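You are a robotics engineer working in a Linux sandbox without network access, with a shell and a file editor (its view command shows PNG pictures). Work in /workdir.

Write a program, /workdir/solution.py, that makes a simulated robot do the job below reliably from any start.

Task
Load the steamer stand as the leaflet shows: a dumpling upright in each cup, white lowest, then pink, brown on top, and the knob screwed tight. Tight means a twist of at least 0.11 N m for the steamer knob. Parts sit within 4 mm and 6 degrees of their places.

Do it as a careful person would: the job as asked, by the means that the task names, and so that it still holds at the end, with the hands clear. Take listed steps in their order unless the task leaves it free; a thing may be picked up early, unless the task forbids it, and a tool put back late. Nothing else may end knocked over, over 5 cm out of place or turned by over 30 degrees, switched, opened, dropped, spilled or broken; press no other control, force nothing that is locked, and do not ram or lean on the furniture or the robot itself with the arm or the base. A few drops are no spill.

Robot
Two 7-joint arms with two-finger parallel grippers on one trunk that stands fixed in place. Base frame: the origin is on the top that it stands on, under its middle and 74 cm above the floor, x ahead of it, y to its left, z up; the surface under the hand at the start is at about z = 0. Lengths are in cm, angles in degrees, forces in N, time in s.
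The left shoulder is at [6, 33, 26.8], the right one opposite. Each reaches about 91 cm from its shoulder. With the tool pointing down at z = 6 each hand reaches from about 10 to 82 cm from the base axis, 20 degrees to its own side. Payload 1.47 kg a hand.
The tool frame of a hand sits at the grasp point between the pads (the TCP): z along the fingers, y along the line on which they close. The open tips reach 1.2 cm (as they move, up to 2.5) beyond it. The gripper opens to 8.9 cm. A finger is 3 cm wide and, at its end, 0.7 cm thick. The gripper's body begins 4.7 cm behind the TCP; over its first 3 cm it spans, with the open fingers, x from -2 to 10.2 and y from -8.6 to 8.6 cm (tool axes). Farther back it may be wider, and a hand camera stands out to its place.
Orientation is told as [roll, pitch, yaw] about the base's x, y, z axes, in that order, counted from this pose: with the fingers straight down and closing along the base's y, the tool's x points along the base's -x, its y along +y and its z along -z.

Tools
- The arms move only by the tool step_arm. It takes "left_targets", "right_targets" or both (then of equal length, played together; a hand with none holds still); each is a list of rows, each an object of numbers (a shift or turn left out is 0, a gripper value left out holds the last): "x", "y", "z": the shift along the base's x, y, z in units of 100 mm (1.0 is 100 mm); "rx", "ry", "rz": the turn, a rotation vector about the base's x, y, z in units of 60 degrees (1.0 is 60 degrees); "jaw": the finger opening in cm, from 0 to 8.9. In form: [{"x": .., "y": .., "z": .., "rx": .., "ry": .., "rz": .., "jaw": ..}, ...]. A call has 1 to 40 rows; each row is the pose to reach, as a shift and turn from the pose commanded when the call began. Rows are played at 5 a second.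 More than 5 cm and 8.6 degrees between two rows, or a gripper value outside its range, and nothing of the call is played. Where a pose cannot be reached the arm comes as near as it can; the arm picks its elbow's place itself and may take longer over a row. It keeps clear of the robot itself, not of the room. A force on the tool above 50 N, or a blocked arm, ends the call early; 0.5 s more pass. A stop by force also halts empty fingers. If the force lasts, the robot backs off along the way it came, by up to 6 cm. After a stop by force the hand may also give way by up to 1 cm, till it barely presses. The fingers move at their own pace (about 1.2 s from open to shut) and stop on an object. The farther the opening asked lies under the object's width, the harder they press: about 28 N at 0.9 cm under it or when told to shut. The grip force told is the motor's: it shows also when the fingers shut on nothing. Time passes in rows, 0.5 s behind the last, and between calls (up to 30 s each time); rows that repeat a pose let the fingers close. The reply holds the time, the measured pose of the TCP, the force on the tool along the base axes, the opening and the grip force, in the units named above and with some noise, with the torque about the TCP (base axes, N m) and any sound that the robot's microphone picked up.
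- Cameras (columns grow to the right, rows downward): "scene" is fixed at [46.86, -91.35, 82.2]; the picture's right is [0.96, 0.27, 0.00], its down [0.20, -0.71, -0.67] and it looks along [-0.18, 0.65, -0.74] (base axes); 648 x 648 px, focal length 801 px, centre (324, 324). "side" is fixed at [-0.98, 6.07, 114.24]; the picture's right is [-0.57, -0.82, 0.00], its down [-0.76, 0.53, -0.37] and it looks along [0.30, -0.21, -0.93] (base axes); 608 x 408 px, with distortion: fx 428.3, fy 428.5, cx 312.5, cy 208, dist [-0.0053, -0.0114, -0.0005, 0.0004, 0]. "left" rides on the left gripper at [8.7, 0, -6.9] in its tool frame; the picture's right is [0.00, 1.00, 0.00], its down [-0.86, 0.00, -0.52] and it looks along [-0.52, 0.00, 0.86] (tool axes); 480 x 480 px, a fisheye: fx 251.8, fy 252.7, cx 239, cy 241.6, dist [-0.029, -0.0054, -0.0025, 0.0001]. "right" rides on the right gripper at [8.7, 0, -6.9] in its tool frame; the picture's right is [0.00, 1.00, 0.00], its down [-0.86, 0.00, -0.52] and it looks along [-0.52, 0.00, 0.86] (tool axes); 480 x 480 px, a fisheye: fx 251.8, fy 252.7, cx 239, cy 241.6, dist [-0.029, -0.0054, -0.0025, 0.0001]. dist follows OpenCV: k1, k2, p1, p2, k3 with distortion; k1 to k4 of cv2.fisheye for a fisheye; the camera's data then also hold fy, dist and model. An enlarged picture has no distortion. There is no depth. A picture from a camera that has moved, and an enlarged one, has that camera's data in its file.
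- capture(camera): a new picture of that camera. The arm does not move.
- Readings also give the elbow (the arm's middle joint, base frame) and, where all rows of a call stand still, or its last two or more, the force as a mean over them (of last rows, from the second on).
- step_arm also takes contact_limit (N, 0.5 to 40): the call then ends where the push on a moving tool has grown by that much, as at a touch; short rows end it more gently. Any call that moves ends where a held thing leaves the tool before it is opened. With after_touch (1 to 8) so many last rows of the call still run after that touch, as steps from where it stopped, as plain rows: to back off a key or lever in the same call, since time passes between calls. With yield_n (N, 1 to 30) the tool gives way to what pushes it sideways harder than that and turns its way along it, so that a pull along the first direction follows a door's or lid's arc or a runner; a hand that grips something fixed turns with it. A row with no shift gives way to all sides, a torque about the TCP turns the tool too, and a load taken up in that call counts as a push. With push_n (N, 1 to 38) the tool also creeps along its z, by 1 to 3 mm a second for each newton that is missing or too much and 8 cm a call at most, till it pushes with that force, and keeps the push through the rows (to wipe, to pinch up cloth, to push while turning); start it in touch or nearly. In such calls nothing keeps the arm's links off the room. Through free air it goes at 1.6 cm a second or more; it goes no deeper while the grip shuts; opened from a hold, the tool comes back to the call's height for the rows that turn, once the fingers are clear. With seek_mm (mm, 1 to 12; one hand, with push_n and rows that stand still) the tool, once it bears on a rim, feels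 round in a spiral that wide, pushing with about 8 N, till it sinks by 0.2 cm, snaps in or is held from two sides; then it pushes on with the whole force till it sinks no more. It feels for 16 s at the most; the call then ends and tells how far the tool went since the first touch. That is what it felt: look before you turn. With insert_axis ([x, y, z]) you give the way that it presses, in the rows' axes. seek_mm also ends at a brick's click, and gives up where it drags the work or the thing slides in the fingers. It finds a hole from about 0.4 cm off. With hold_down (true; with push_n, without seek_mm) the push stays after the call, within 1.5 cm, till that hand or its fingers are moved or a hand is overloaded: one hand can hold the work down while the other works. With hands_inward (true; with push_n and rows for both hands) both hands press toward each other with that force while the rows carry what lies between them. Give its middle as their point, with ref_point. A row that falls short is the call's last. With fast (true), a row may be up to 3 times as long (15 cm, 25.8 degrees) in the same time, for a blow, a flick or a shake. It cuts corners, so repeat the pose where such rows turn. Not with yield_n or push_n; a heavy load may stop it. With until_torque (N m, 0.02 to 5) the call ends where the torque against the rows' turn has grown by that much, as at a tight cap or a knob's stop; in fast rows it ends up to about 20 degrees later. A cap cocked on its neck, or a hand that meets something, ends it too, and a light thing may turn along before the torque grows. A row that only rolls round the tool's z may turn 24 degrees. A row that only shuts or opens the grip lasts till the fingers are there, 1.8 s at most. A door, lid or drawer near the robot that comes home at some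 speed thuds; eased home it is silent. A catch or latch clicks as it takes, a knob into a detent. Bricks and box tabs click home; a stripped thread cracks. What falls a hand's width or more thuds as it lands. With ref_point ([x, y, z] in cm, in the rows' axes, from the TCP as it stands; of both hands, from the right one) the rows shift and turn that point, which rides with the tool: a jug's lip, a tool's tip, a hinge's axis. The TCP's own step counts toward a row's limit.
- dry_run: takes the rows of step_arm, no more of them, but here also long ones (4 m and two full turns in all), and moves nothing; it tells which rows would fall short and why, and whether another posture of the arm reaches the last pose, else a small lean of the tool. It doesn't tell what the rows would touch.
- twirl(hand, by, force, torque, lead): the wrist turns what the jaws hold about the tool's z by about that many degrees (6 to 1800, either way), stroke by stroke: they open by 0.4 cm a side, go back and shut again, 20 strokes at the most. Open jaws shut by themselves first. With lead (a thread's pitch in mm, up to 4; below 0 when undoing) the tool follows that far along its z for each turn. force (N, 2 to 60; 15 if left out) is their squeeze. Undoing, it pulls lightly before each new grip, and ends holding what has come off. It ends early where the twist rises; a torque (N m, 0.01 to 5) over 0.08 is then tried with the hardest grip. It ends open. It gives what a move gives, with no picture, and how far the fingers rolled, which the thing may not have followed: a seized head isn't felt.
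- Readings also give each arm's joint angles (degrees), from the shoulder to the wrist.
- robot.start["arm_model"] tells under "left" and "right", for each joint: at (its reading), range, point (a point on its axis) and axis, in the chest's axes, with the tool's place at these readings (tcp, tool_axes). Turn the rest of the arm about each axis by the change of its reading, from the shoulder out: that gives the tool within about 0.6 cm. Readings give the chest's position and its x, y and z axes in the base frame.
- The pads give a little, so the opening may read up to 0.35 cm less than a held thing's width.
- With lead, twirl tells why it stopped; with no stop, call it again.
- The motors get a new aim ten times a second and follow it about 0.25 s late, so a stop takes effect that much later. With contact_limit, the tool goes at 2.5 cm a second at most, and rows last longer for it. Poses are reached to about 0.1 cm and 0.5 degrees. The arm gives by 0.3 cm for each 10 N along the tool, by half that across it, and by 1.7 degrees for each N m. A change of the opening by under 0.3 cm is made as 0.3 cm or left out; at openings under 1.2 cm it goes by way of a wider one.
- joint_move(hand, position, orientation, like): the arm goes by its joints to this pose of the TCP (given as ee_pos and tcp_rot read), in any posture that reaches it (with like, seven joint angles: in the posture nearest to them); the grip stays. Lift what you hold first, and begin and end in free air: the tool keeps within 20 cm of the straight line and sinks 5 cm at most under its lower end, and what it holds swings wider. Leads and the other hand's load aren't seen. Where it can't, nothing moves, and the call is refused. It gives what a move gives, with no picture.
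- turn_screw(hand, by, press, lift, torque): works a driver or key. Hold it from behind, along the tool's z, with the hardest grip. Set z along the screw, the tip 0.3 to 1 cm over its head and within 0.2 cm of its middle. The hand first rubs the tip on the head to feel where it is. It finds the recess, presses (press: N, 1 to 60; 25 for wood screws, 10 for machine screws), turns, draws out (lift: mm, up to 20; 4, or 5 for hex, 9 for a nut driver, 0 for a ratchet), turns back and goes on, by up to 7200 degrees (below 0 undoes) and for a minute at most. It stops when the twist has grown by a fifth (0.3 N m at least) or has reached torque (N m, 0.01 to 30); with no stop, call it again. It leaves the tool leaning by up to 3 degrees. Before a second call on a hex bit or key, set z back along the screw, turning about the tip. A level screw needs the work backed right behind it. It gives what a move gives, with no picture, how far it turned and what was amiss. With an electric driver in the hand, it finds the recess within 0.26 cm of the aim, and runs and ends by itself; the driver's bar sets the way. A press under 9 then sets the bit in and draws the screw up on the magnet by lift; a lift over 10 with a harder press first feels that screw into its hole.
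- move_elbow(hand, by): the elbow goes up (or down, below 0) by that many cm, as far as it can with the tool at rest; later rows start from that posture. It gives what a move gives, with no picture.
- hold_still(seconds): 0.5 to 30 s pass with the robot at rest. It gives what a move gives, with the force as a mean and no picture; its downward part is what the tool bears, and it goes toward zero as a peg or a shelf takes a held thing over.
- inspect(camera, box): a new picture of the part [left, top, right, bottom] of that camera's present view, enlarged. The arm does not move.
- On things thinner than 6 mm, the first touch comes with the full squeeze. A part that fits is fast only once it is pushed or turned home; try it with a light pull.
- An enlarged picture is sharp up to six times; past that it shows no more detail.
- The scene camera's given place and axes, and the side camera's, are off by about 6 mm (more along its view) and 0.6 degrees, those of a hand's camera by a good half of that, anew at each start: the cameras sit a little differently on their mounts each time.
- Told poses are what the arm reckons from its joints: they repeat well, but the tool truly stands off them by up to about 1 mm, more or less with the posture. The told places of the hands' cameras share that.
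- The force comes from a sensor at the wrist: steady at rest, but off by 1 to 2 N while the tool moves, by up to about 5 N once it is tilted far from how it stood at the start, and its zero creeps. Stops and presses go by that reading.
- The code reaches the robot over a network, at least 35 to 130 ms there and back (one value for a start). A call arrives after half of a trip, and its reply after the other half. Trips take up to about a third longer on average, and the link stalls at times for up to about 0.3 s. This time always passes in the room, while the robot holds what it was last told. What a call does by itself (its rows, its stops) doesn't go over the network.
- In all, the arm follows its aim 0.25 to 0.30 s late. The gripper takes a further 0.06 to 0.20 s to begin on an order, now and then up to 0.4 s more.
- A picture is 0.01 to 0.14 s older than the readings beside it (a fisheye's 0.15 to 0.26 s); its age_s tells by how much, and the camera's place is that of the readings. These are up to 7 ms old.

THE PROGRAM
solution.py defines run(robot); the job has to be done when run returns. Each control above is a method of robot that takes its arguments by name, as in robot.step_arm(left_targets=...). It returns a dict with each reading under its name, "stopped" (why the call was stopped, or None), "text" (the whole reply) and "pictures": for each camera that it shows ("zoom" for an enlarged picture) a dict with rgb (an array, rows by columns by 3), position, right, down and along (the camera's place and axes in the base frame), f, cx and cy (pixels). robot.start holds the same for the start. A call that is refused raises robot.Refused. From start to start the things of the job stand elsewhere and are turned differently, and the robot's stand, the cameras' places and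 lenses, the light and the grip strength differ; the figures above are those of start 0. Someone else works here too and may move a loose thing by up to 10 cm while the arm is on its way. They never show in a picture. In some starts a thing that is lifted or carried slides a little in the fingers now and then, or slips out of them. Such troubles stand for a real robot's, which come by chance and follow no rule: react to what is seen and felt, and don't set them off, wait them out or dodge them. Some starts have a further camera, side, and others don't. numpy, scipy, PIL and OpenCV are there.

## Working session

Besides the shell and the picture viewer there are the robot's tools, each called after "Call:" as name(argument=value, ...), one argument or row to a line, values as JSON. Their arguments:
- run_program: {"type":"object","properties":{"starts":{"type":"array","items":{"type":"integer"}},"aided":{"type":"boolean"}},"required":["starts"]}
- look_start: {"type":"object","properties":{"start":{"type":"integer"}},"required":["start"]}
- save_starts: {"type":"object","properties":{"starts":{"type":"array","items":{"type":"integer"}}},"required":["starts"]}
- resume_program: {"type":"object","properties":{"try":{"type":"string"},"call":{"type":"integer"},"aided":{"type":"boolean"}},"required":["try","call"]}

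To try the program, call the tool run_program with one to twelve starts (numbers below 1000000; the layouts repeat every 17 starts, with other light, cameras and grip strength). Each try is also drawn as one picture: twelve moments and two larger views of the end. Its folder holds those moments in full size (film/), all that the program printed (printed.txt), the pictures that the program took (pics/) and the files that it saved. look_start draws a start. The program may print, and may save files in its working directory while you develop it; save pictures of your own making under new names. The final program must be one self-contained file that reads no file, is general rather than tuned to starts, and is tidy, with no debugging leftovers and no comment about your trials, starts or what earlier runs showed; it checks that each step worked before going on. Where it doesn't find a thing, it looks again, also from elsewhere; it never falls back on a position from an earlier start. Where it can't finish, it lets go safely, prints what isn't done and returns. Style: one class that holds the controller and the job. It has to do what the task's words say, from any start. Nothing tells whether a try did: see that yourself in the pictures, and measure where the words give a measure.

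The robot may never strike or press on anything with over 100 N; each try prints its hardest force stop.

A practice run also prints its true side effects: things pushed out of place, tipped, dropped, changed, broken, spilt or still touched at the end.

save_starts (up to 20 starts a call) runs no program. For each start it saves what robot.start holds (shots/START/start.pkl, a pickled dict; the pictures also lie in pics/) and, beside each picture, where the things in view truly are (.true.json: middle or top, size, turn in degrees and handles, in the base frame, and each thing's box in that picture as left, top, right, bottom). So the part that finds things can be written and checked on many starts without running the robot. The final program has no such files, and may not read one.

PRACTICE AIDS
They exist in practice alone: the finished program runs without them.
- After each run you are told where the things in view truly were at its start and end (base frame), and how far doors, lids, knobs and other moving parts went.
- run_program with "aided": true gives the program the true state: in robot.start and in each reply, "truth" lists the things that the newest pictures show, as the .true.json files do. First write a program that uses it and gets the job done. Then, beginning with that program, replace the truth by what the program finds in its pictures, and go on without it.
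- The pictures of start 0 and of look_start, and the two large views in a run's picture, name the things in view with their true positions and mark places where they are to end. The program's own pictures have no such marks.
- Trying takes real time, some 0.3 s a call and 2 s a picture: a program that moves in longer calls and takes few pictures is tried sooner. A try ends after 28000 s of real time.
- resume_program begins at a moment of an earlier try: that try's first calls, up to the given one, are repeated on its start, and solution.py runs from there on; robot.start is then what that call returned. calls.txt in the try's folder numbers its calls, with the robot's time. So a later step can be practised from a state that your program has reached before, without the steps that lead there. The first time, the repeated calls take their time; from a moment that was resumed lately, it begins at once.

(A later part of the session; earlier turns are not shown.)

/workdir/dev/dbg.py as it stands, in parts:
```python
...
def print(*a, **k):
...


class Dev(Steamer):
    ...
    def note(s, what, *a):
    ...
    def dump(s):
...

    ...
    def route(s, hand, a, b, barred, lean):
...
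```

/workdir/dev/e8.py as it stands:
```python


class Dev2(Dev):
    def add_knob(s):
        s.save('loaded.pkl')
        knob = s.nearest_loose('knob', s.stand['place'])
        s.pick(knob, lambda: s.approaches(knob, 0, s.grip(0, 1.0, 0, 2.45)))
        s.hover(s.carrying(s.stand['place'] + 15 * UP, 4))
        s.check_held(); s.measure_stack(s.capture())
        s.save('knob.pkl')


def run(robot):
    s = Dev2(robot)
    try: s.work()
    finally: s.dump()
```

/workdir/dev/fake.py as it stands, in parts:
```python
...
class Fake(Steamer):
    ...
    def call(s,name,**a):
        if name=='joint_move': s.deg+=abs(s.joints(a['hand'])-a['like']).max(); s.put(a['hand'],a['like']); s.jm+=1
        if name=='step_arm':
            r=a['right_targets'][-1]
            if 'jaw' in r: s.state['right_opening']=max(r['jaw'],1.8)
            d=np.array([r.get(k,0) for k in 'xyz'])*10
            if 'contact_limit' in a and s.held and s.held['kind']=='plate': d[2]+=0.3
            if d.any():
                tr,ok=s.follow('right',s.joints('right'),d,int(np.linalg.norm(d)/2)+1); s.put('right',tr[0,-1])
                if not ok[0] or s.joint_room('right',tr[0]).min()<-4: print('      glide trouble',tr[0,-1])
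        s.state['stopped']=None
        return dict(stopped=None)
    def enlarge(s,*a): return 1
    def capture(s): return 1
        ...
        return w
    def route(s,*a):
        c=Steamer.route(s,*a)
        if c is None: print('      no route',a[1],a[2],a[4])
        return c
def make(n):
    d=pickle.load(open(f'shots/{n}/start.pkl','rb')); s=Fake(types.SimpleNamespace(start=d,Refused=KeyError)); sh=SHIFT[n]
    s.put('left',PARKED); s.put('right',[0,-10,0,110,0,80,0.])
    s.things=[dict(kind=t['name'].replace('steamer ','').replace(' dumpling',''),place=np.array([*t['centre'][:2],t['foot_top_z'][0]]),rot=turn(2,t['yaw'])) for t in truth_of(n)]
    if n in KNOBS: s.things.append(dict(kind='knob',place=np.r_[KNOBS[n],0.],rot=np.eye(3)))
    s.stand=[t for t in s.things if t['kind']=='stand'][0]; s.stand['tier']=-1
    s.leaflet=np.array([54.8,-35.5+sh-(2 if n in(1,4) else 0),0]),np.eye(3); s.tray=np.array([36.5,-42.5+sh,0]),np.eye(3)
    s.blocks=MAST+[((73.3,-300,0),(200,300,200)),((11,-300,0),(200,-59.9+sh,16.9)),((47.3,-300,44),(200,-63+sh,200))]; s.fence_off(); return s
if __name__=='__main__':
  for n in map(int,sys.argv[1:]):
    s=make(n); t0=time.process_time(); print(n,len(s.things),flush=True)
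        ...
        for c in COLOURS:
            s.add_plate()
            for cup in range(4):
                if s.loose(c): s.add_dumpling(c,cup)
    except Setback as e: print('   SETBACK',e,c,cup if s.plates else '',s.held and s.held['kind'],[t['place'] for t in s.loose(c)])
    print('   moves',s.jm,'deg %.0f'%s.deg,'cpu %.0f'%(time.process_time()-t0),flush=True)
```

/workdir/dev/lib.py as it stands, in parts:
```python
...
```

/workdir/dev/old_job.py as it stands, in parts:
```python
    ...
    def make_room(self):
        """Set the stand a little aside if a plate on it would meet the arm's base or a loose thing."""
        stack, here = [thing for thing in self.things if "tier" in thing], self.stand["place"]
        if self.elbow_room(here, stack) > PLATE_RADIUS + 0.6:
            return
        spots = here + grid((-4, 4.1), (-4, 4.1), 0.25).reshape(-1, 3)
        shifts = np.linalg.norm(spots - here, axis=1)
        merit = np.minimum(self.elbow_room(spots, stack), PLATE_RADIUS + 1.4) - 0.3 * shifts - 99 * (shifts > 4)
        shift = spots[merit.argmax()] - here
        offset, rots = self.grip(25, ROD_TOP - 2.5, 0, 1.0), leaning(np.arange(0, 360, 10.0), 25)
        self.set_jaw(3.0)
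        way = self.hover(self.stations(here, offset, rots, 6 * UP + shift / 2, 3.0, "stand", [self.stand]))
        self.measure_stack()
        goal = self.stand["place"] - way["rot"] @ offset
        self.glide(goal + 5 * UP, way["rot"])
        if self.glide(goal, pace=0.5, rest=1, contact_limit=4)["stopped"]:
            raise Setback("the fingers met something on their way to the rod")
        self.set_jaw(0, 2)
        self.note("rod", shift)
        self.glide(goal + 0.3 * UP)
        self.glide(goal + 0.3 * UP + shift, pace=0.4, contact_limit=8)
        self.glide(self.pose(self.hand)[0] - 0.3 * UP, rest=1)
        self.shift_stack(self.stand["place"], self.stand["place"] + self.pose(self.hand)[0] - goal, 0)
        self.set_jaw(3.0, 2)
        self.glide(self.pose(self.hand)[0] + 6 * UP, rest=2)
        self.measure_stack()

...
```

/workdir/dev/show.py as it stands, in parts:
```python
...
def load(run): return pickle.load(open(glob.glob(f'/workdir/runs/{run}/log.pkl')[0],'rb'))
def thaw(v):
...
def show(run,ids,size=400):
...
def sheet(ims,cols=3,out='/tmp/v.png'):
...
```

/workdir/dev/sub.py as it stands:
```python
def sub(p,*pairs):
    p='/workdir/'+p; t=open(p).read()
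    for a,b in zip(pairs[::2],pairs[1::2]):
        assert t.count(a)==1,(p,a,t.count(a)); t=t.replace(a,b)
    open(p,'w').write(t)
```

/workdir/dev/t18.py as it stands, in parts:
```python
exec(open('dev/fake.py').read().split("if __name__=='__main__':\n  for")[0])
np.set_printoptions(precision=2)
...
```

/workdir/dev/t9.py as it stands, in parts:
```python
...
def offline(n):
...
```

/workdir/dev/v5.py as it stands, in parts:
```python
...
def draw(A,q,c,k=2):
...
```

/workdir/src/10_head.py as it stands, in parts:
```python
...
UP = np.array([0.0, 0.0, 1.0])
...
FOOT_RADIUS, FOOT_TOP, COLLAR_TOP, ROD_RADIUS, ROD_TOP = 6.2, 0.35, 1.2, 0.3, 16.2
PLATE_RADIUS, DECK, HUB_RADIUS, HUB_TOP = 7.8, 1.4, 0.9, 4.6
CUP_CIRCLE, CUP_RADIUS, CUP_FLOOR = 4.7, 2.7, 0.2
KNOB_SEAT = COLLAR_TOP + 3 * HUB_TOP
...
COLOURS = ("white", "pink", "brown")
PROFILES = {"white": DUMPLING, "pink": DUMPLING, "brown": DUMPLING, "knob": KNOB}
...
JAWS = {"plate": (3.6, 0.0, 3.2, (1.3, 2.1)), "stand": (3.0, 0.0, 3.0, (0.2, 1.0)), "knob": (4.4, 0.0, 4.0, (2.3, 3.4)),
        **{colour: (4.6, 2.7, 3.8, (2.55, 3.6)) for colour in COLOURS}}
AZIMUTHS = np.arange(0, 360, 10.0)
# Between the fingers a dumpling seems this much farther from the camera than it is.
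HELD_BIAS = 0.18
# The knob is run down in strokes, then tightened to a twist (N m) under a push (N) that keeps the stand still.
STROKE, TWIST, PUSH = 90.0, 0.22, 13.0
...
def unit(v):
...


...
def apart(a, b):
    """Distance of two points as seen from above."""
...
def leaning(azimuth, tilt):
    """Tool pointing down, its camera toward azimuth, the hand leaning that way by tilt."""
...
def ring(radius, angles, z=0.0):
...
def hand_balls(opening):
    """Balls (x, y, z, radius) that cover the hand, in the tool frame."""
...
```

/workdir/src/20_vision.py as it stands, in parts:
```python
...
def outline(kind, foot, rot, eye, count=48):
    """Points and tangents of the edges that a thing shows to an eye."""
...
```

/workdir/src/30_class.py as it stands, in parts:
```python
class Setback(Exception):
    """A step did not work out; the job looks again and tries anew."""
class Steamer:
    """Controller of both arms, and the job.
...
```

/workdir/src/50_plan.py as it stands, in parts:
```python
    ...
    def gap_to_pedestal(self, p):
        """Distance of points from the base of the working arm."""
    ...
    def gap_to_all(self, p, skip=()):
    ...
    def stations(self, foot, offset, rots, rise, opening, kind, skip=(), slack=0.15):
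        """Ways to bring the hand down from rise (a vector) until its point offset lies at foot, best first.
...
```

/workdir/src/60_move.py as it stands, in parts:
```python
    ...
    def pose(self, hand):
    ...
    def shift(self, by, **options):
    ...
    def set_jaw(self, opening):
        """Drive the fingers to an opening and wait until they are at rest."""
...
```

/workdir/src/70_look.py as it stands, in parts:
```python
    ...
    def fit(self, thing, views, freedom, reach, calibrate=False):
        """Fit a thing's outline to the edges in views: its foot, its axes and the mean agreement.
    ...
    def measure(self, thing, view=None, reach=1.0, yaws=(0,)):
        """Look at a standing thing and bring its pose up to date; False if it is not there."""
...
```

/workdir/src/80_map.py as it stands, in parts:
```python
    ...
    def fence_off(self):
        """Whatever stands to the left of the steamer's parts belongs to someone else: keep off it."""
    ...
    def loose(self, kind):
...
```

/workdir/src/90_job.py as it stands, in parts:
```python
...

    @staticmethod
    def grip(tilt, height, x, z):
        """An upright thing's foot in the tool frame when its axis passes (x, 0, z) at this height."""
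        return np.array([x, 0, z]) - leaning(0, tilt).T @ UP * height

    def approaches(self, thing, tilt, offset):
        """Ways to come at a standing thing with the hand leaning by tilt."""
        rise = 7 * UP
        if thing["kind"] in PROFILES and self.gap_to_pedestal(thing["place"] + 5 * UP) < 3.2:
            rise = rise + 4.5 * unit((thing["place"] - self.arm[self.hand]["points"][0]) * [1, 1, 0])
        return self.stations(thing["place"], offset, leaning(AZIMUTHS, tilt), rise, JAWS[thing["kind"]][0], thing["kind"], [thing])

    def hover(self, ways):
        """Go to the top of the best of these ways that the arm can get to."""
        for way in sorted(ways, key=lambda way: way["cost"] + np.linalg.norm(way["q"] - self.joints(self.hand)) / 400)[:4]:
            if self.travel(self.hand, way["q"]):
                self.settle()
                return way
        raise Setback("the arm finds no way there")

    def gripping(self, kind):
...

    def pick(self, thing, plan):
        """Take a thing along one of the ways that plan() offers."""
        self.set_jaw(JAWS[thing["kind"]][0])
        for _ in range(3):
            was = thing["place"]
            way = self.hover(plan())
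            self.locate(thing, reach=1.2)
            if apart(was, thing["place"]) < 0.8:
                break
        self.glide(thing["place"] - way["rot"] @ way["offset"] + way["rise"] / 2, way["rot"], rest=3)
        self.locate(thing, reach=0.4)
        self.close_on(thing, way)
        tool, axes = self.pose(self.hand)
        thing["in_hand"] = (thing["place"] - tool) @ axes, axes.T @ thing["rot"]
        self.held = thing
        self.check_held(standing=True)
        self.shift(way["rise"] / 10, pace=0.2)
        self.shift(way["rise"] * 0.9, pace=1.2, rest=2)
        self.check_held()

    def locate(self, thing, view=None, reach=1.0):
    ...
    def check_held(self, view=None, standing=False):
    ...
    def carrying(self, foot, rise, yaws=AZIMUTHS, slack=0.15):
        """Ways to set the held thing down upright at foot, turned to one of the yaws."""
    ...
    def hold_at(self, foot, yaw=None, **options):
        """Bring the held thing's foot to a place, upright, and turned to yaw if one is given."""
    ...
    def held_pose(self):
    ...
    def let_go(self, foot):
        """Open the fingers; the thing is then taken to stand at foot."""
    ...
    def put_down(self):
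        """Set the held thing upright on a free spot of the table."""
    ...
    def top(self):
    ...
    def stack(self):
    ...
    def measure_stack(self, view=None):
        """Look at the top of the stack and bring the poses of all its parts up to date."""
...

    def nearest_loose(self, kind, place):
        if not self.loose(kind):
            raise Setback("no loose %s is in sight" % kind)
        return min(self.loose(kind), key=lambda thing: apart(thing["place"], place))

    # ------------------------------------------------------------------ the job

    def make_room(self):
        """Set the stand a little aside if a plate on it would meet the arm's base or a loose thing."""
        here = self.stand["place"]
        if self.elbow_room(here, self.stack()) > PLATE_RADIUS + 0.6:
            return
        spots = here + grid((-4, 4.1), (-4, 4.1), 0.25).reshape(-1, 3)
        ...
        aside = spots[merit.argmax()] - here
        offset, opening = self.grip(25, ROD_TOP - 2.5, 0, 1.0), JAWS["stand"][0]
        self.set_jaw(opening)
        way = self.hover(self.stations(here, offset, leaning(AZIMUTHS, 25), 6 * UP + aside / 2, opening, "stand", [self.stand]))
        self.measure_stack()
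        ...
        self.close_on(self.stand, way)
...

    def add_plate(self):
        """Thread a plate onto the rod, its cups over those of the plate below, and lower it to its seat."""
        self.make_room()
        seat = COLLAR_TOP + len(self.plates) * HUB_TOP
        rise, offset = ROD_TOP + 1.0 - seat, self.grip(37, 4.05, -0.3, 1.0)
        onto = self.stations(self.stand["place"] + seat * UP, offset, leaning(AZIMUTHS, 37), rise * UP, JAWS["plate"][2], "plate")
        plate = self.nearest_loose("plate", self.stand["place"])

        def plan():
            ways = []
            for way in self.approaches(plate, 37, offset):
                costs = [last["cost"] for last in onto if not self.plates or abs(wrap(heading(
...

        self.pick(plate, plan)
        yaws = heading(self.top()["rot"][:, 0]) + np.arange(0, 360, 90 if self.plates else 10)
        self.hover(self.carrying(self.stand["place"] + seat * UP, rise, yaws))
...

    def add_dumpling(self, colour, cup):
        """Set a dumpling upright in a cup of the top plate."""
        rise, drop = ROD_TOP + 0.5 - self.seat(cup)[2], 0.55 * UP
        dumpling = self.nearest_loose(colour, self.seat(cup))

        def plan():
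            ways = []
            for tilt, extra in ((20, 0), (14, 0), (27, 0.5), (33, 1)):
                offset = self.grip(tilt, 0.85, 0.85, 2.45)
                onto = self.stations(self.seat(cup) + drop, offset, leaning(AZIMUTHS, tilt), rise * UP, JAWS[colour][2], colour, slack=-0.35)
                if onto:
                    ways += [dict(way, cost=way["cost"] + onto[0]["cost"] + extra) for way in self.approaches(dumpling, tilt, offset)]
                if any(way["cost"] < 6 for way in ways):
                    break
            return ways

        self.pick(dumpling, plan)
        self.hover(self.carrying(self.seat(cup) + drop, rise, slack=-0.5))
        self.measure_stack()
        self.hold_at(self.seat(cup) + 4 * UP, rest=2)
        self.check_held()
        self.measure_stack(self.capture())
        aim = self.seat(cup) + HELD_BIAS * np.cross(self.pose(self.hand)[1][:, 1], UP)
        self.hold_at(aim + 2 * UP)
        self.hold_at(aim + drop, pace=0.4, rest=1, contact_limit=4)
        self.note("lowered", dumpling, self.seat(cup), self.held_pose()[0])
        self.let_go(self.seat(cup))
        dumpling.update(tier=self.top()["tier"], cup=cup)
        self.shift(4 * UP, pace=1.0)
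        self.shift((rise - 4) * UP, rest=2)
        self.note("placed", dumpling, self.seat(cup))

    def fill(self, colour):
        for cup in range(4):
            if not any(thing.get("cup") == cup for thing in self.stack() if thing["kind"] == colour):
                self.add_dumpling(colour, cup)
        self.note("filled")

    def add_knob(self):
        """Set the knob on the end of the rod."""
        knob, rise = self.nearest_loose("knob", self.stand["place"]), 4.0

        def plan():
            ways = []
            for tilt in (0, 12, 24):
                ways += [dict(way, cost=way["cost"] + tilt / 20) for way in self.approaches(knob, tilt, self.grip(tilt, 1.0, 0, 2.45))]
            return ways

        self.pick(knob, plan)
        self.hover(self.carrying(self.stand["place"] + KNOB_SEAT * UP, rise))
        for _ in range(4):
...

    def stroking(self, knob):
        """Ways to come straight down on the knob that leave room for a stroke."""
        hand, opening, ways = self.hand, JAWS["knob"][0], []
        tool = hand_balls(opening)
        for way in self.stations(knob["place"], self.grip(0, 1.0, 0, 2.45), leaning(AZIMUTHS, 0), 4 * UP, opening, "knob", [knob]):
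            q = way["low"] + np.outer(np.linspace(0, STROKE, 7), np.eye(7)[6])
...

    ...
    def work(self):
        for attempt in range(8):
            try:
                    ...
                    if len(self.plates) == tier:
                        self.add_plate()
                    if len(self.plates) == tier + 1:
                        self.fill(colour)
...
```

```bash
cd /workdir && cat > dev/t19.py <<'EOF'
exec(open('/workdir/dev/show.py').read().split("if __name__")[0]); exec(open('dev/t9.py').read().split("if __name__")[0].split('\n',1)[1])
ims=[]
for run in sys.argv[1:]:
    for e in load(run):
        if e['what']!='filled': continue
        s=offline(0); s.mount=e['mount']; s.blocks=e['blocks']; top=e['thing']; s.things=e['things']+[top]; v=thaw(e['views'][0]); s.plates=[top]; s.stand=[t for t in s.things if t['kind']=='stand'][0]
        s.measure_stack(v); im=None
        for d in s.things:
            if 'cup' in d and d['tier']==top['tier']:
                T=min([x for x in e['truth'] if d['kind'] in x['name']],key=lambda x:np.linalg.norm(x['centre']-d['place']-1.6*UP))
                seat=s.seat(d['cup']); d['place']=seat; ok=s.measure(d,v,0.7); f,r,sup=s.fit(d,[v],np.diag([0.3,0.3,0,0,0,0])[:,:2],0.2)
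                print(run,d['kind'],ok,'%.2f'%sup,'off',(d['place']-seat)[:2],'err',(d['place']-T['centre'])[:2],T['tilt'])
                im=draw(v,outline(d['kind'],d['place'],d['rot'],v['place'])[0],im=im,k=2)
        ims.append(cv2.resize(im,(450,450),interpolation=cv2.INTER_AREA))
sheet(ims)
EOF
python dev/t19.py 024_start0 024_start3
```

```text
024_start0 white True 0.83 off [-0.22 -0.2 ] err [-0.08 -0.  ] 0
024_start0 white True 0.87 off [0.18 0.12] err [-0.   -0.03] 0
024_start0 white True 0.88 off [0.09 0.24] err [ 0.05 -0.  ] 0
024_start0 white True 0.88 off [0.18 0.09] err [-0.01 -0.02] 0
024_start0 pink True 0.87 off [-0.25 -0.02] err [ 0.05 -0.07] 0
024_start0 pink True 0.86 off [0.14 0.23] err [ 0.01 -0.06] 1
024_start0 pink True 0.86 off [ 0.21 -0.05] err [-0.04 -0.06] 0
024_start0 pink True 0.87 off [0.27 0.16] err [ 0.09 -0.1 ] 2
024_start0 brown True 0.80 off [0.19 0.17] err [ 0.08 -0.07] 1
024_start0 brown True 0.85 off [0.16 0.18] err [ 0.08 -0.07] 0
024_start0 brown True 0.82 off [0.14 0.25] err [-0.   -0.06] 0
024_start0 brown True 0.82 off [0.07 0.32] err [ 0.04 -0.07] 1
024_start3 white True 0.86 off [-0.02  0.25] err [-0.01 -0.03] 0
024_start3 white True 0.88 off [0.21 0.14] err [-0.03 -0.1 ] 1
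024_start3 white True 0.73 off [ 0.15 -0.02] err [ 0.03 -0.14] 0
024_start3 white True 0.85 off [-0.16  0.14] err [-0.03 -0.04] 0
024_start3 pink True 0.82 off [0.22 0.11] err [ 0.04 -0.14] 0
024_start3 pink True 0.83 off [-0.11  0.28] err [-0.01 -0.07] 0
024_start3 pink True 0.82 off [0.1  0.19] err [ 0.03 -0.05] 0
024_start3 pink True 0.85 off [0.02 0.12] err [-0.06 -0.12] 0
024_start3 brown True 0.82 off [-0.17  0.31] err [-0.02 -0.03] 2
024_start3 brown True 0.80 off [0.21 0.23] err [-0.02 -0.03] 0
024_start3 brown True 0.80 off [0.15 0.17] err [ 0.02 -0.07] 0
024_start3 brown True 0.79 off [0.04 0.25] err [-0.01 -0.11] 0
```

View /tmp/v.png

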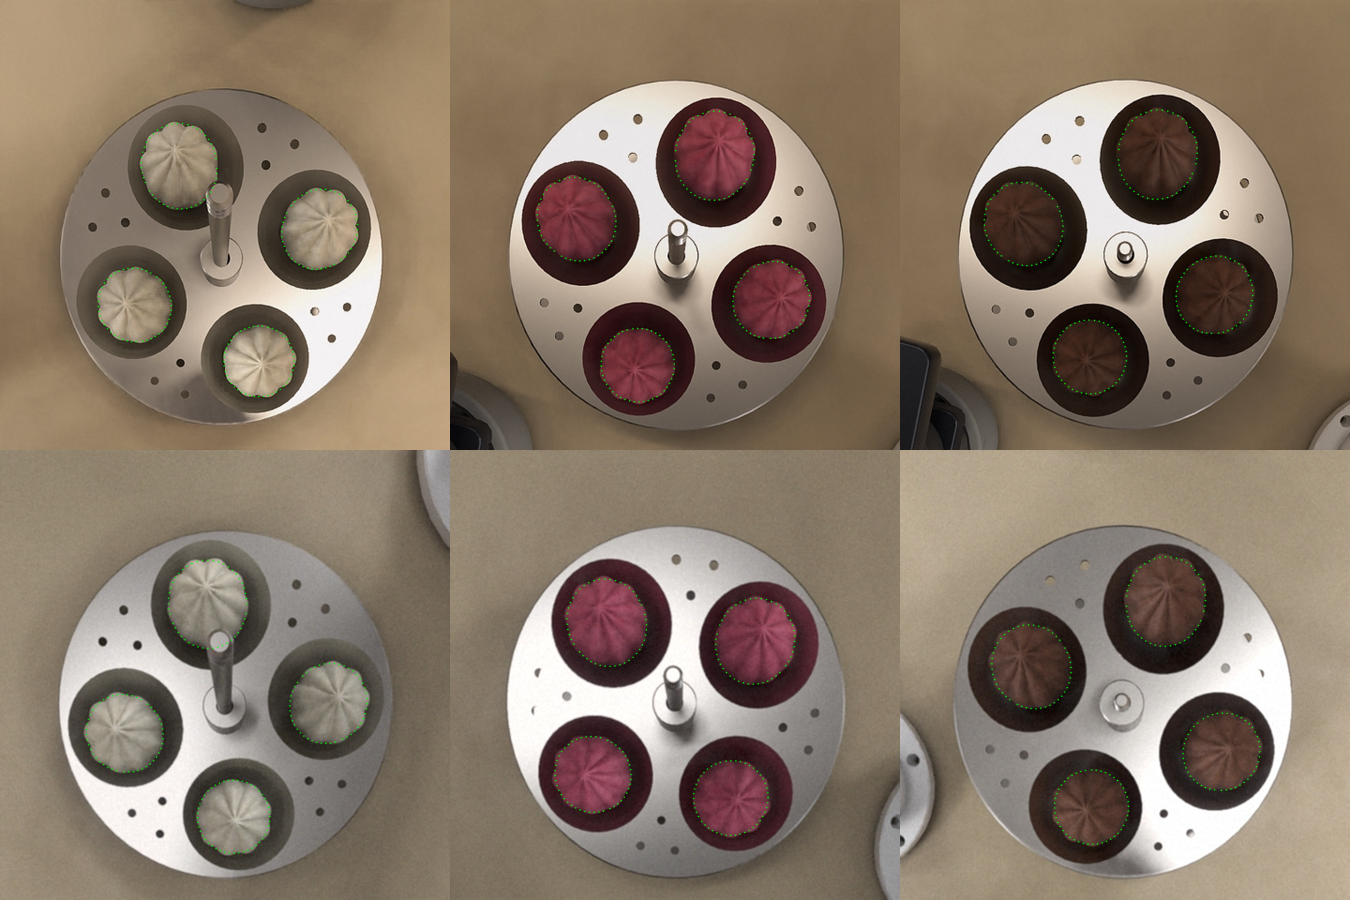

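```bash
cd /workdir && python - <<'EOF'
import sys,re; sys.path.insert(0,'dev')
from sub import sub
t=open('src/90_job.py').read()
a=t.index('    def add_dumpling('); b=t.index('    def add_knob(')
t=t[:a]+'''    def add_dumpling(self, colour, cup):
        """Set a dumpling upright in a cup of the top plate."""
        rise, drop = ROD_TOP + 0.5 - self.seat(cup)[2], 0.55 * UP

        def plan(dumpling, slack):
            ways = []
            for tilt, height, extra in DUMPLING_GRIPS:
                offset = self.grip(tilt, height, 0.85, 2.45)
                there = self.approaches(dumpling, tilt, offset, slack)
                onto = there and self.stations(self.seat(cup) + drop, offset, leaning(AZIMUTHS, tilt), rise * UP,
                                               JAWS[colour][2], colour, [dumpling], -0.35)
                ways += [dict(way, cost=way["cost"] + onto[0]["cost"] + extra) for way in there if onto]
                if any(way["cost"] < 6 for way in ways):
                    break
            return ways

        dumpling = self.fetch(colour, self.seat(cup), plan)
        self.hover(self.carrying(self.seat(cup) + drop, rise, slack=-0.5))
        self.measure_stack()
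        self.hold_at(self.seat(cup) + 4 * UP, rest=2)
        self.check_held()
        self.measure_stack(self.capture())
        aim = self.seat(cup) + HELD_BIAS * np.cross(self.pose(self.hand)[1][:, 1], UP)
        self.hold_at(aim + 2 * UP)
        self.hold_at(aim + drop, pace=0.4, rest=1, contact_limit=4)
        self.note("lowered", dumpling, self.seat(cup), self.held_pose()[0])
        self.let_go(self.seat(cup))
        dumpling.update(tier=self.top()["tier"], cup=cup)
        self.shift(4 * UP, pace=1.0)
        self.shift((rise - 4) * UP, rest=2)
        self.check_cup(dumpling)
        self.note("placed", dumpling, self.seat(cup))

    def check_cup(self, dumpling):
        """See that a dumpling stands in the middle of its cup; if not, it counts as loose again."""
        view = self.enlarge(self.top()["place"] + 2 * UP, PLATE_RADIUS + 0.8)
        self.measure_stack(view)
        found = self.measure(dumpling, view, 0.8)
        if not found or apart(dumpling["place"], self.seat(dumpling["cup"])) > 0.38:
            del dumpling["tier"], dumpling["cup"]
        if not found:
            raise Setback("a %s dumpling does not stand in its cup" % dumpling["kind"])

    def fill(self, colour):
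        for _ in range(8):
            empty = {0, 1, 2, 3} - {thing["cup"] for thing in self.stack() if thing["kind"] == colour}
            if not empty:
                self.note("filled")
                return
            self.add_dumpling(colour, min(empty))
        raise Setback("the %s dumplings do not stay in their cups" % colour)

'''+t[b:]
open('src/90_job.py','w').write(t)
sub('src/90_job.py',
'def approaches(self, thing, tilt, offset):','def approaches(self, thing, tilt, offset, slack):',
'''        return self.stations(thing["place"], offset, leaning(AZIMUTHS, tilt), rise, JAWS[thing["kind"]][0], thing["kind"], [thing])''',
'''        return self.stations(thing["place"], offset, leaning(AZIMUTHS, tilt), rise, JAWS[thing["kind"]][0],
                             thing["kind"], [thing], slack)''',
'''    def pick(self, thing, plan):
        """Take a thing along one of the ways that plan() offers."""
        self.set_jaw(JAWS[thing["kind"]][0])
        for _ in range(3):
            was = thing["place"]
            way = self.hover(plan())
            self.locate(thing, reach=1.2)
            if apart(was, thing["place"]) < 0.8:
                break
''','''    def fetch(self, kind, near, plan):
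        """Take the loose thing of a kind that is nearest to a place and that plan(thing, slack) has ways to."""
        self.set_jaw(JAWS[kind][0])
        for slack in (0.15, -0.35):
            for thing in sorted(self.loose(kind), key=lambda thing: apart(thing["place"], near)):
                for _ in range(3):
                    was, ways = thing["place"], plan(thing, slack)
                    if not ways:
                        break
                    way = self.hover(ways)
                    self.locate(thing, reach=1.2)
                    if apart(was, thing["place"]) < 0.8:
                        self.pick(thing, way)
                        return thing
        raise Setback("no loose %s is in sight and within reach" % kind)

    def pick(self, thing, way):
        """Take a thing from the top of a way to it."""
''',
'''    def nearest_loose(self, kind, place):
        if not self.loose(kind):
            raise Setback("no loose %s is in sight" % kind)
        return min(self.loose(kind), key=lambda thing: apart(thing["place"], place))

''','',
'''        plate = self.nearest_loose("plate", self.stand["place"])

        def plan():
            ways = []
            for way in self.approaches(plate, 37, offset):''','''
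        def plan(plate, slack):
            ways = []
            for way in self.approaches(plate, 37, offset, slack):''',
'        self.pick(plate, plan)\n','        plate = self.fetch("plate", self.stand["place"], plan)\n',
'''        knob, rise = self.nearest_loose("knob", self.stand["place"]), 4.0

        def plan():
            ways = []
            for tilt in (0, 12, 24):
                ways += [dict(way, cost=way["cost"] + tilt / 20) for way in self.approaches(knob, tilt, self.grip(tilt, 1.0, 0, 2.45))]
            return ways

        self.pick(knob, plan)
''','''        def plan(knob, slack):
            return [dict(way, cost=way["cost"] + tilt / 20) for tilt in (0, 12, 24, 33)
                    for way in self.approaches(knob, tilt, self.grip(tilt, 1.0, 0, 2.45), slack)]

        knob, rise = self.fetch("knob", self.stand["place"], plan), 4.0
''',
'for attempt in range(8):','for attempt in range(10):')
sub('src/10_head.py','AZIMUTHS = np.arange(0, 360, 10.0)\n','''AZIMUTHS = np.arange(0, 360, 10.0)
# Grips on a dumpling, best first: the hand's lean, the fingertips' height and a cost.
DUMPLING_GRIPS = [(20, 0.85, 0), (14, 0.85, 0), (27, 0.85, 0.5), (33, 0.85, 1), (14, 1.15, 1.5), (20, 1.4, 2), (33, 1.4, 3)]
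''')
t=open('dev/fake.py').read()
t=t.replace("s.fence_off(); return s","s.fence_off()\n    if os.path.exists(f'dev/world{n}.pkl'): s.__dict__.update(pickle.load(open(f'dev/world{n}.pkl','rb')))\n    return s")
t=t.replace("if s.loose(c): s.add_dumpling(c,cup)\n","if s.loose(c): s.add_dumpling(c,cup)\n        if s.loose('knob'):\n            s.add_knob(); k=s.stack()[-1] if 0 else [t for t in s.stack() if t['kind']=='knob'][0]; W=s.stroking(k); print('   stroking',len(W),['%.1f'%w['cost'] for w in sorted(W,key=lambda w:w['cost'])[:1]]); s.hover(W)\n")
t=t.replace("s.held['kind']=='plate': d[2]+=0.3","s.held['kind']=='plate': d[2]+=0.3\n            if 'contact_limit' in a and s.held and s.held['kind']=='knob': d[2]+=0.55")
open('dev/fake.py','w').write(t)
open('dev/e8.py','w').write('''

def run(robot):
    s = Dev(robot)
    try: s.work()
    finally: print('The end', s.tight); s.dump()
''')
EOF
dev/build.sh dev/dbg.py dev/e8.py; python dev/fake.py 0 1 2 3 4 5 6 7 8 > /tmp/fa.txt 2>&1 & python dev/fake.py 9 10 11 12 13 14 15 16 > /tmp/fb.txt 2>&1; wait; cat /tmp/fa.txt /tmp/fb.txt | grep -v "moves [0-9]* deg" | cut -c1-150
```

```text
0 17
   stroking 106 ['0.2']
1 17
   stroking 106 ['1.5']
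2 17
   stroking 105 ['0.1']
3 17
   stroking 107 ['0.8']
4 17
   stroking 107 ['0.7']
5 17
   stroking 107 ['0.7']
6 17
   stroking 106 ['0.2']
7 17
   stroking 106 ['1.5']
8 17
   SETBACK no loose knob is in sight and within reach brown 3 None []
9 17
   stroking 106 ['1.1']
10 17
   stroking 105 ['0.1']
11 17
      put  [ 20. -32.  21.] tilt 20 cost 5.1 [ 53. -95. -47. 160. -29. 106.  99.] moves 1 0.0s
   stroking 106 ['1.3']
12 17
   stroking 107 ['1.6']
13 16
14 16
15 16
16 16
```

```bash
cd /workdir && cat > dev/t18.py <<'EOF'
exec(open('dev/fake.py').read().split("if __name__=='__main__':\n  for")[0])
np.set_printoptions(precision=2)
s=make(8); d=s.loose('knob')[0]; s.things=[d,s.stand,dict(kind='plate',place=s.stand['place']+10.4*UP,rot=np.eye(3))]; print([(t['kind'],t['place'][:2]) for t in s.things])
for h,x in ((1.0,0),(1.0,0.8),(1.4,0)):
  for tilt in (-12,0,12,24,33,40,47):
    off=s.grip(tilt,h,x,2.45); rots=leaning(AZIMUTHS,tilt); tool=hand_balls(4.4); rise=7*UP+4.5*unit((d['place']-s.arm['right']['points'][0])*[1,1,0])*(s.gap_to_pedestal(d["place"] + 5 * UP) < 3.2)
    p=tool[:,:3]@rots.transpose(0,2,1)+(d['place']-rots@off)[:,None]; p=p[:,None]+np.array([0,.15,.35,.65,1])[:,None,None]*rise
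    g=(s.gap_to_all(p,[d])-tool[:,3]); snug=g.min((1,2)); k=snug.argmax(); print(h,x,tilt,rise,AZIMUTHS[k],snug[k].round(2),tool[g[k].min(0).argmin()],[round(w['cost'],1) for w in s.approaches(d,tilt,off,-.35)[:3]])
EOF
python dev/t18.py
```

```text
[('knob', array([ 17.6, -31.6])), ('stand', array([ 29.2, -31.4])), ('plate', array([ 29.2, -31.4]))]
1.0 0 -12 [0. 0. 7.] 150.0 -1.71 [-4.9  0.  -8.8  0.9] []
1.0 0 0 [0. 0. 7.] 140.0 -0.89 [ 0.   -6.15 -5.16  1.2 ] []
1.0 0 12 [0. 0. 7.] 240.0 -2.13 [  0.    1.4 -13.5   3.8] []
1.0 0 24 [0. 0. 7.] 100.0 -2.15 [ 0.   -6.15 -5.16  1.2 ] []
1.0 0 33 [0. 0. 7.] 100.0 -2.23 [ 0.   -6.15 -5.16  1.2 ] []
1.0 0 40 [0. 0. 7.] 100.0 -1.68 [ 0.   -6.15 -5.16  1.2 ] []
1.0 0 47 [0. 0. 7.] 100.0 -1.14 [ 0.   -6.15 -5.16  1.2 ] []
1.0 0.8 -12 [0. 0. 7.] 150.0 -2.22 [ 0.3  3.  -6.9  2.5] []
1.0 0.8 0 [0. 0. 7.] 140.0 -1.0 [-1.5  4.  -5.3  0.6] []
1.0 0.8 12 [0. 0. 7.] 130.0 -1.71 [ 0.   -4.7  -3.81  1.3 ] []
1.0 0.8 24 [0. 0. 7.] 100.0 -2.36 [ 0.   -6.15 -5.16  1.2 ] []
1.0 0.8 33 [0. 0. 7.] 100.0 -2.29 [ 0.   -6.15 -5.16  1.2 ] []
1.0 0.8 40 [0. 0. 7.] 100.0 -2.14 [ 0.   -6.15 -5.16  1.2 ] []
1.0 0.8 47 [0. 0. 7.] 100.0 -1.58 [ 0.   -6.15 -5.16  1.2 ] []
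1.4 0 -12 [0. 0. 7.] 150.0 -1.53 [ 9.2  0.  -8.2  2.2] []
1.4 0 0 [0. 0. 7.] 140.0 -0.87 [ 0.   -6.15 -5.16  1.2 ] []
1.4 0 12 [0. 0. 7.] 240.0 -2.13 [  0.    1.4 -13.5   3.8] []
1.4 0 24 [0. 0. 7.] 100.0 -2.04 [ 0.   -4.7  -3.81  1.3 ] []
1.4 0 33 [0. 0. 7.] 100.0 -2.23 [ 0.   -6.15 -5.16  1.2 ] []
1.4 0 40 [0. 0. 7.] 100.0 -1.68 [ 0.   -6.15 -5.16  1.2 ] []
1.4 0 47 [0. 0. 7.] 100.0 -1.14 [ 0.   -6.15 -5.16  1.2 ] []
```

```bash
cd /workdir && python - <<'EOF'
import sys,re; sys.path.insert(0,'dev')
from sub import sub
sub('src/10_head.py','''# Grips on a dumpling, best first: the hand's lean, the fingertips' height and a cost.
DUMPLING_GRIPS = [(20, 0.85, 0), (14, 0.85, 0), (27, 0.85, 0.5), (33, 0.85, 1), (14, 1.15, 1.5), (20, 1.4, 2), (33, 1.4, 3)]
''','''# Grips, best first: the hand's lean, a height on the thing's axis, the tool's x and z there, and a cost.
DUMPLING_GRIPS = [(tilt, height, 0.85, 2.45, cost) for tilt, height, cost in (
    (20, 0.85, 0), (14, 0.85, 0), (27, 0.85, 0.5), (33, 0.85, 1), (14, 1.15, 1.5), (20, 1.4, 2), (33, 1.4, 3))]
GRIPS = {"plate": [(37, 4.05, -0.3, 1.0, 0)], "stand": [(25, ROD_TOP - 2.5, 0, 1.0, 0)],
         "knob": [(tilt, 1.0, 0, 2.45, tilt / 20) for tilt in (0, 12, 24, 33)], **{colour: DUMPLING_GRIPS for colour in COLOURS}}
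''')
t=open('src/90_job.py').read()
a=t.index('    @staticmethod\n    def grip('); b=t.index('    def hover(')
t=t[:a]+'''    @staticmethod
    def grips(kind):
        """For each grip on an upright thing: the tool's axes at all azimuths, its foot in the tool frame, a cost."""
        return [(leaning(AZIMUTHS, tilt), np.array([x, 0, z]) - leaning(0, tilt).T @ UP * height, cost)
                for tilt, height, x, z, cost in GRIPS[kind]]

    def approaches(self, thing, slack=0.15, onward=lambda rots, offset: 0):
        """Ways to come at a standing thing; onward tells what a grip costs where the thing is to go."""
        kind, rise, ways = thing["kind"], 7 * UP, []
        if kind in PROFILES and self.gap_to_pedestal(thing["place"] + 5 * UP) < 3.2:
            rise = rise + 4.5 * unit((thing["place"] - self.arm[self.hand]["points"][0]) * [1, 1, 0])
        for rots, offset, cost in self.grips(kind):
            there = self.stations(thing["place"], offset, rots, rise, JAWS[kind][0], kind, [thing], slack)
            cost += onward(rots, offset) if there else 0
            ways += [dict(way, cost=way["cost"] + cost) for way in there if cost < 99]
            if any(way["cost"] < 6 for way in ways):
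                break
        return ways

'''+t[b:]
a=t.index('        def plan(dumpling, slack):'); b=t.index('        self.hover(self.carrying(self.seat(cup) + drop')
t=t[:a]+'''        def plan(dumpling, slack):
            def onward(rots, offset):
                ways = self.stations(self.seat(cup) + drop, offset, rots, rise * UP, JAWS[colour][2], colour, [dumpling], -0.35)
                return ways[0]["cost"] if ways else 99

            return self.approaches(dumpling, slack, onward)

        dumpling = self.fetch(self.loose(colour), plan)
'''+t[b:]
a=t.index('        def plan(knob, slack):'); b=t.index('        self.hover(self.carrying(self.stand["place"] + KNOB_SEAT')
t=t[:a]+'        knob, rise = self.fetch(self.loose("knob"), self.approaches), 4.0\n'+t[b:]
open('src/90_job.py','w').write(t)
sub('src/90_job.py',
'''    def fetch(self, kind, near, plan):
        """Take the loose thing of a kind that is nearest to a place and that plan(thing, slack) has ways to."""
        self.set_jaw(JAWS[kind][0])
        for slack in (0.15, -0.35):
            for thing in sorted(self.loose(kind), key=lambda thing: apart(thing["place"], near)):
''','''    def fetch(self, things, plan):
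        """Take the one of these things that is nearest to the stand, along a way that plan(thing, slack) offers."""
        if not things:
            raise Setback("the next part is not in sight")
        self.set_jaw(JAWS[things[0]["kind"]][0])
        for slack in (0.15, -0.35):
            for thing in sorted(things, key=lambda thing: apart(thing["place"], self.stand["place"])):
''','raise Setback("no loose %s is in sight and within reach" % kind)','raise Setback("the hand has no way to the %s" % things[0]["kind"])',
'''        offset, opening = self.grip(25, ROD_TOP - 2.5, 0, 1.0), JAWS["stand"][0]
''','''        (rots, offset, _), opening = self.grips("stand")[0], JAWS["stand"][0]
''','here, offset, leaning(AZIMUTHS, 25), 6','here, offset, rots, 6',
'''        self.make_room()
        seat''','''        seat''',
'''        rise, offset = ROD_TOP + 1.0 - seat, self.grip(37, 4.05, -0.3, 1.0)
        onto = self.stations(self.stand["place"] + seat * UP, offset, leaning(AZIMUTHS, 37), rise''','''        rise, (rots, offset, _) = ROD_TOP + 1.0 - seat, self.grips("plate")[0]
        onto = self.stations(self.stand["place"] + seat * UP, offset, rots, rise''',
'self.approaches(plate, 37, offset, slack)','self.approaches(plate, slack)',
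'self.fetch("plate", self.stand["place"], plan)','self.fetch(self.loose("plate"), plan)',
'''        tool = hand_balls(opening)
        for way in self.stations(knob["place"], self.grip(0, 1.0, 0, 2.45), leaning(AZIMUTHS, 0), 4 * UP''','''        tool, (rots, offset, _) = hand_balls(opening), self.grips("knob")[0]
        for way in self.stations(knob["place"], offset, rots, 4 * UP''',
'''    def add_plate(self):''','''    def carry_off(self):
        """Set small things farther away if the growing stack would keep the hand from them."""
        for thing in [thing for thing in self.things if thing["kind"] in PROFILES and "tier" not in thing]:
            tier = COLOURS.index(thing["kind"]) if thing["kind"] in COLOURS else len(COLOURS) - 1
            if tier < len(self.plates) or apart(thing["place"], self.stand["place"]) > 20:
                continue
            foot, present = self.stand["place"] + (COLLAR_TOP + tier * HUB_TOP) * UP, self.things
            self.things = [thing, self.stand, dict(kind="plate", place=foot)] + [
                dict(kind=COLOURS[tier], place=foot + cup) for cup in ring(CUP_CIRCLE, range(0, 360, 45), CUP_FLOOR)]
            walled_in, self.things = not self.approaches(thing, 0.0), present
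            if walled_in and self.approaches(thing, -0.35):
                self.fetch([thing], self.approaches)
                self.put_down()

    def add_plate(self):''',
'''                        self.add_plate()
''','''                        self.make_room()
                        self.carry_off()
                        self.add_plate()
''')
sub('dev/fake.py',"            s.add_plate()\n","            s.make_room(); s.carry_off(); s.add_plate()\n",
"    def route(s,*a):","    def put_down(s):\n        t=s.held; a=t['place']; Steamer.put_down(s); print('      carried off',t['kind'],a,t['place'])\n    def route(s,*a):")
EOF
dev/build.sh dev/dbg.py dev/e8.py; python dev/fake.py 0 1 2 3 4 5 6 7 8 > /tmp/fa.txt 2>&1 & python dev/fake.py 9 10 11 12 13 14 15 16 > /tmp/fb.txt 2>&1; wait; cat /tmp/fa.txt /tmp/fb.txt | grep -v "moves [0-9]* deg\|stroking" | cut -c1-150
```

```text
0 17
1 17
2 17
3 17
4 17
5 17
6 17
7 17
8 17
      carried off knob [ 18. -32.   7.] [ 32. -14.   0.]
9 17
10 17
11 17
      put  [ 20. -32.  21.] tilt 20 cost 5.1 [ 53. -95. -47. 160. -29. 106.  99.] moves 1 0.0s
12 17
13 16
14 16
15 16
16 16
```

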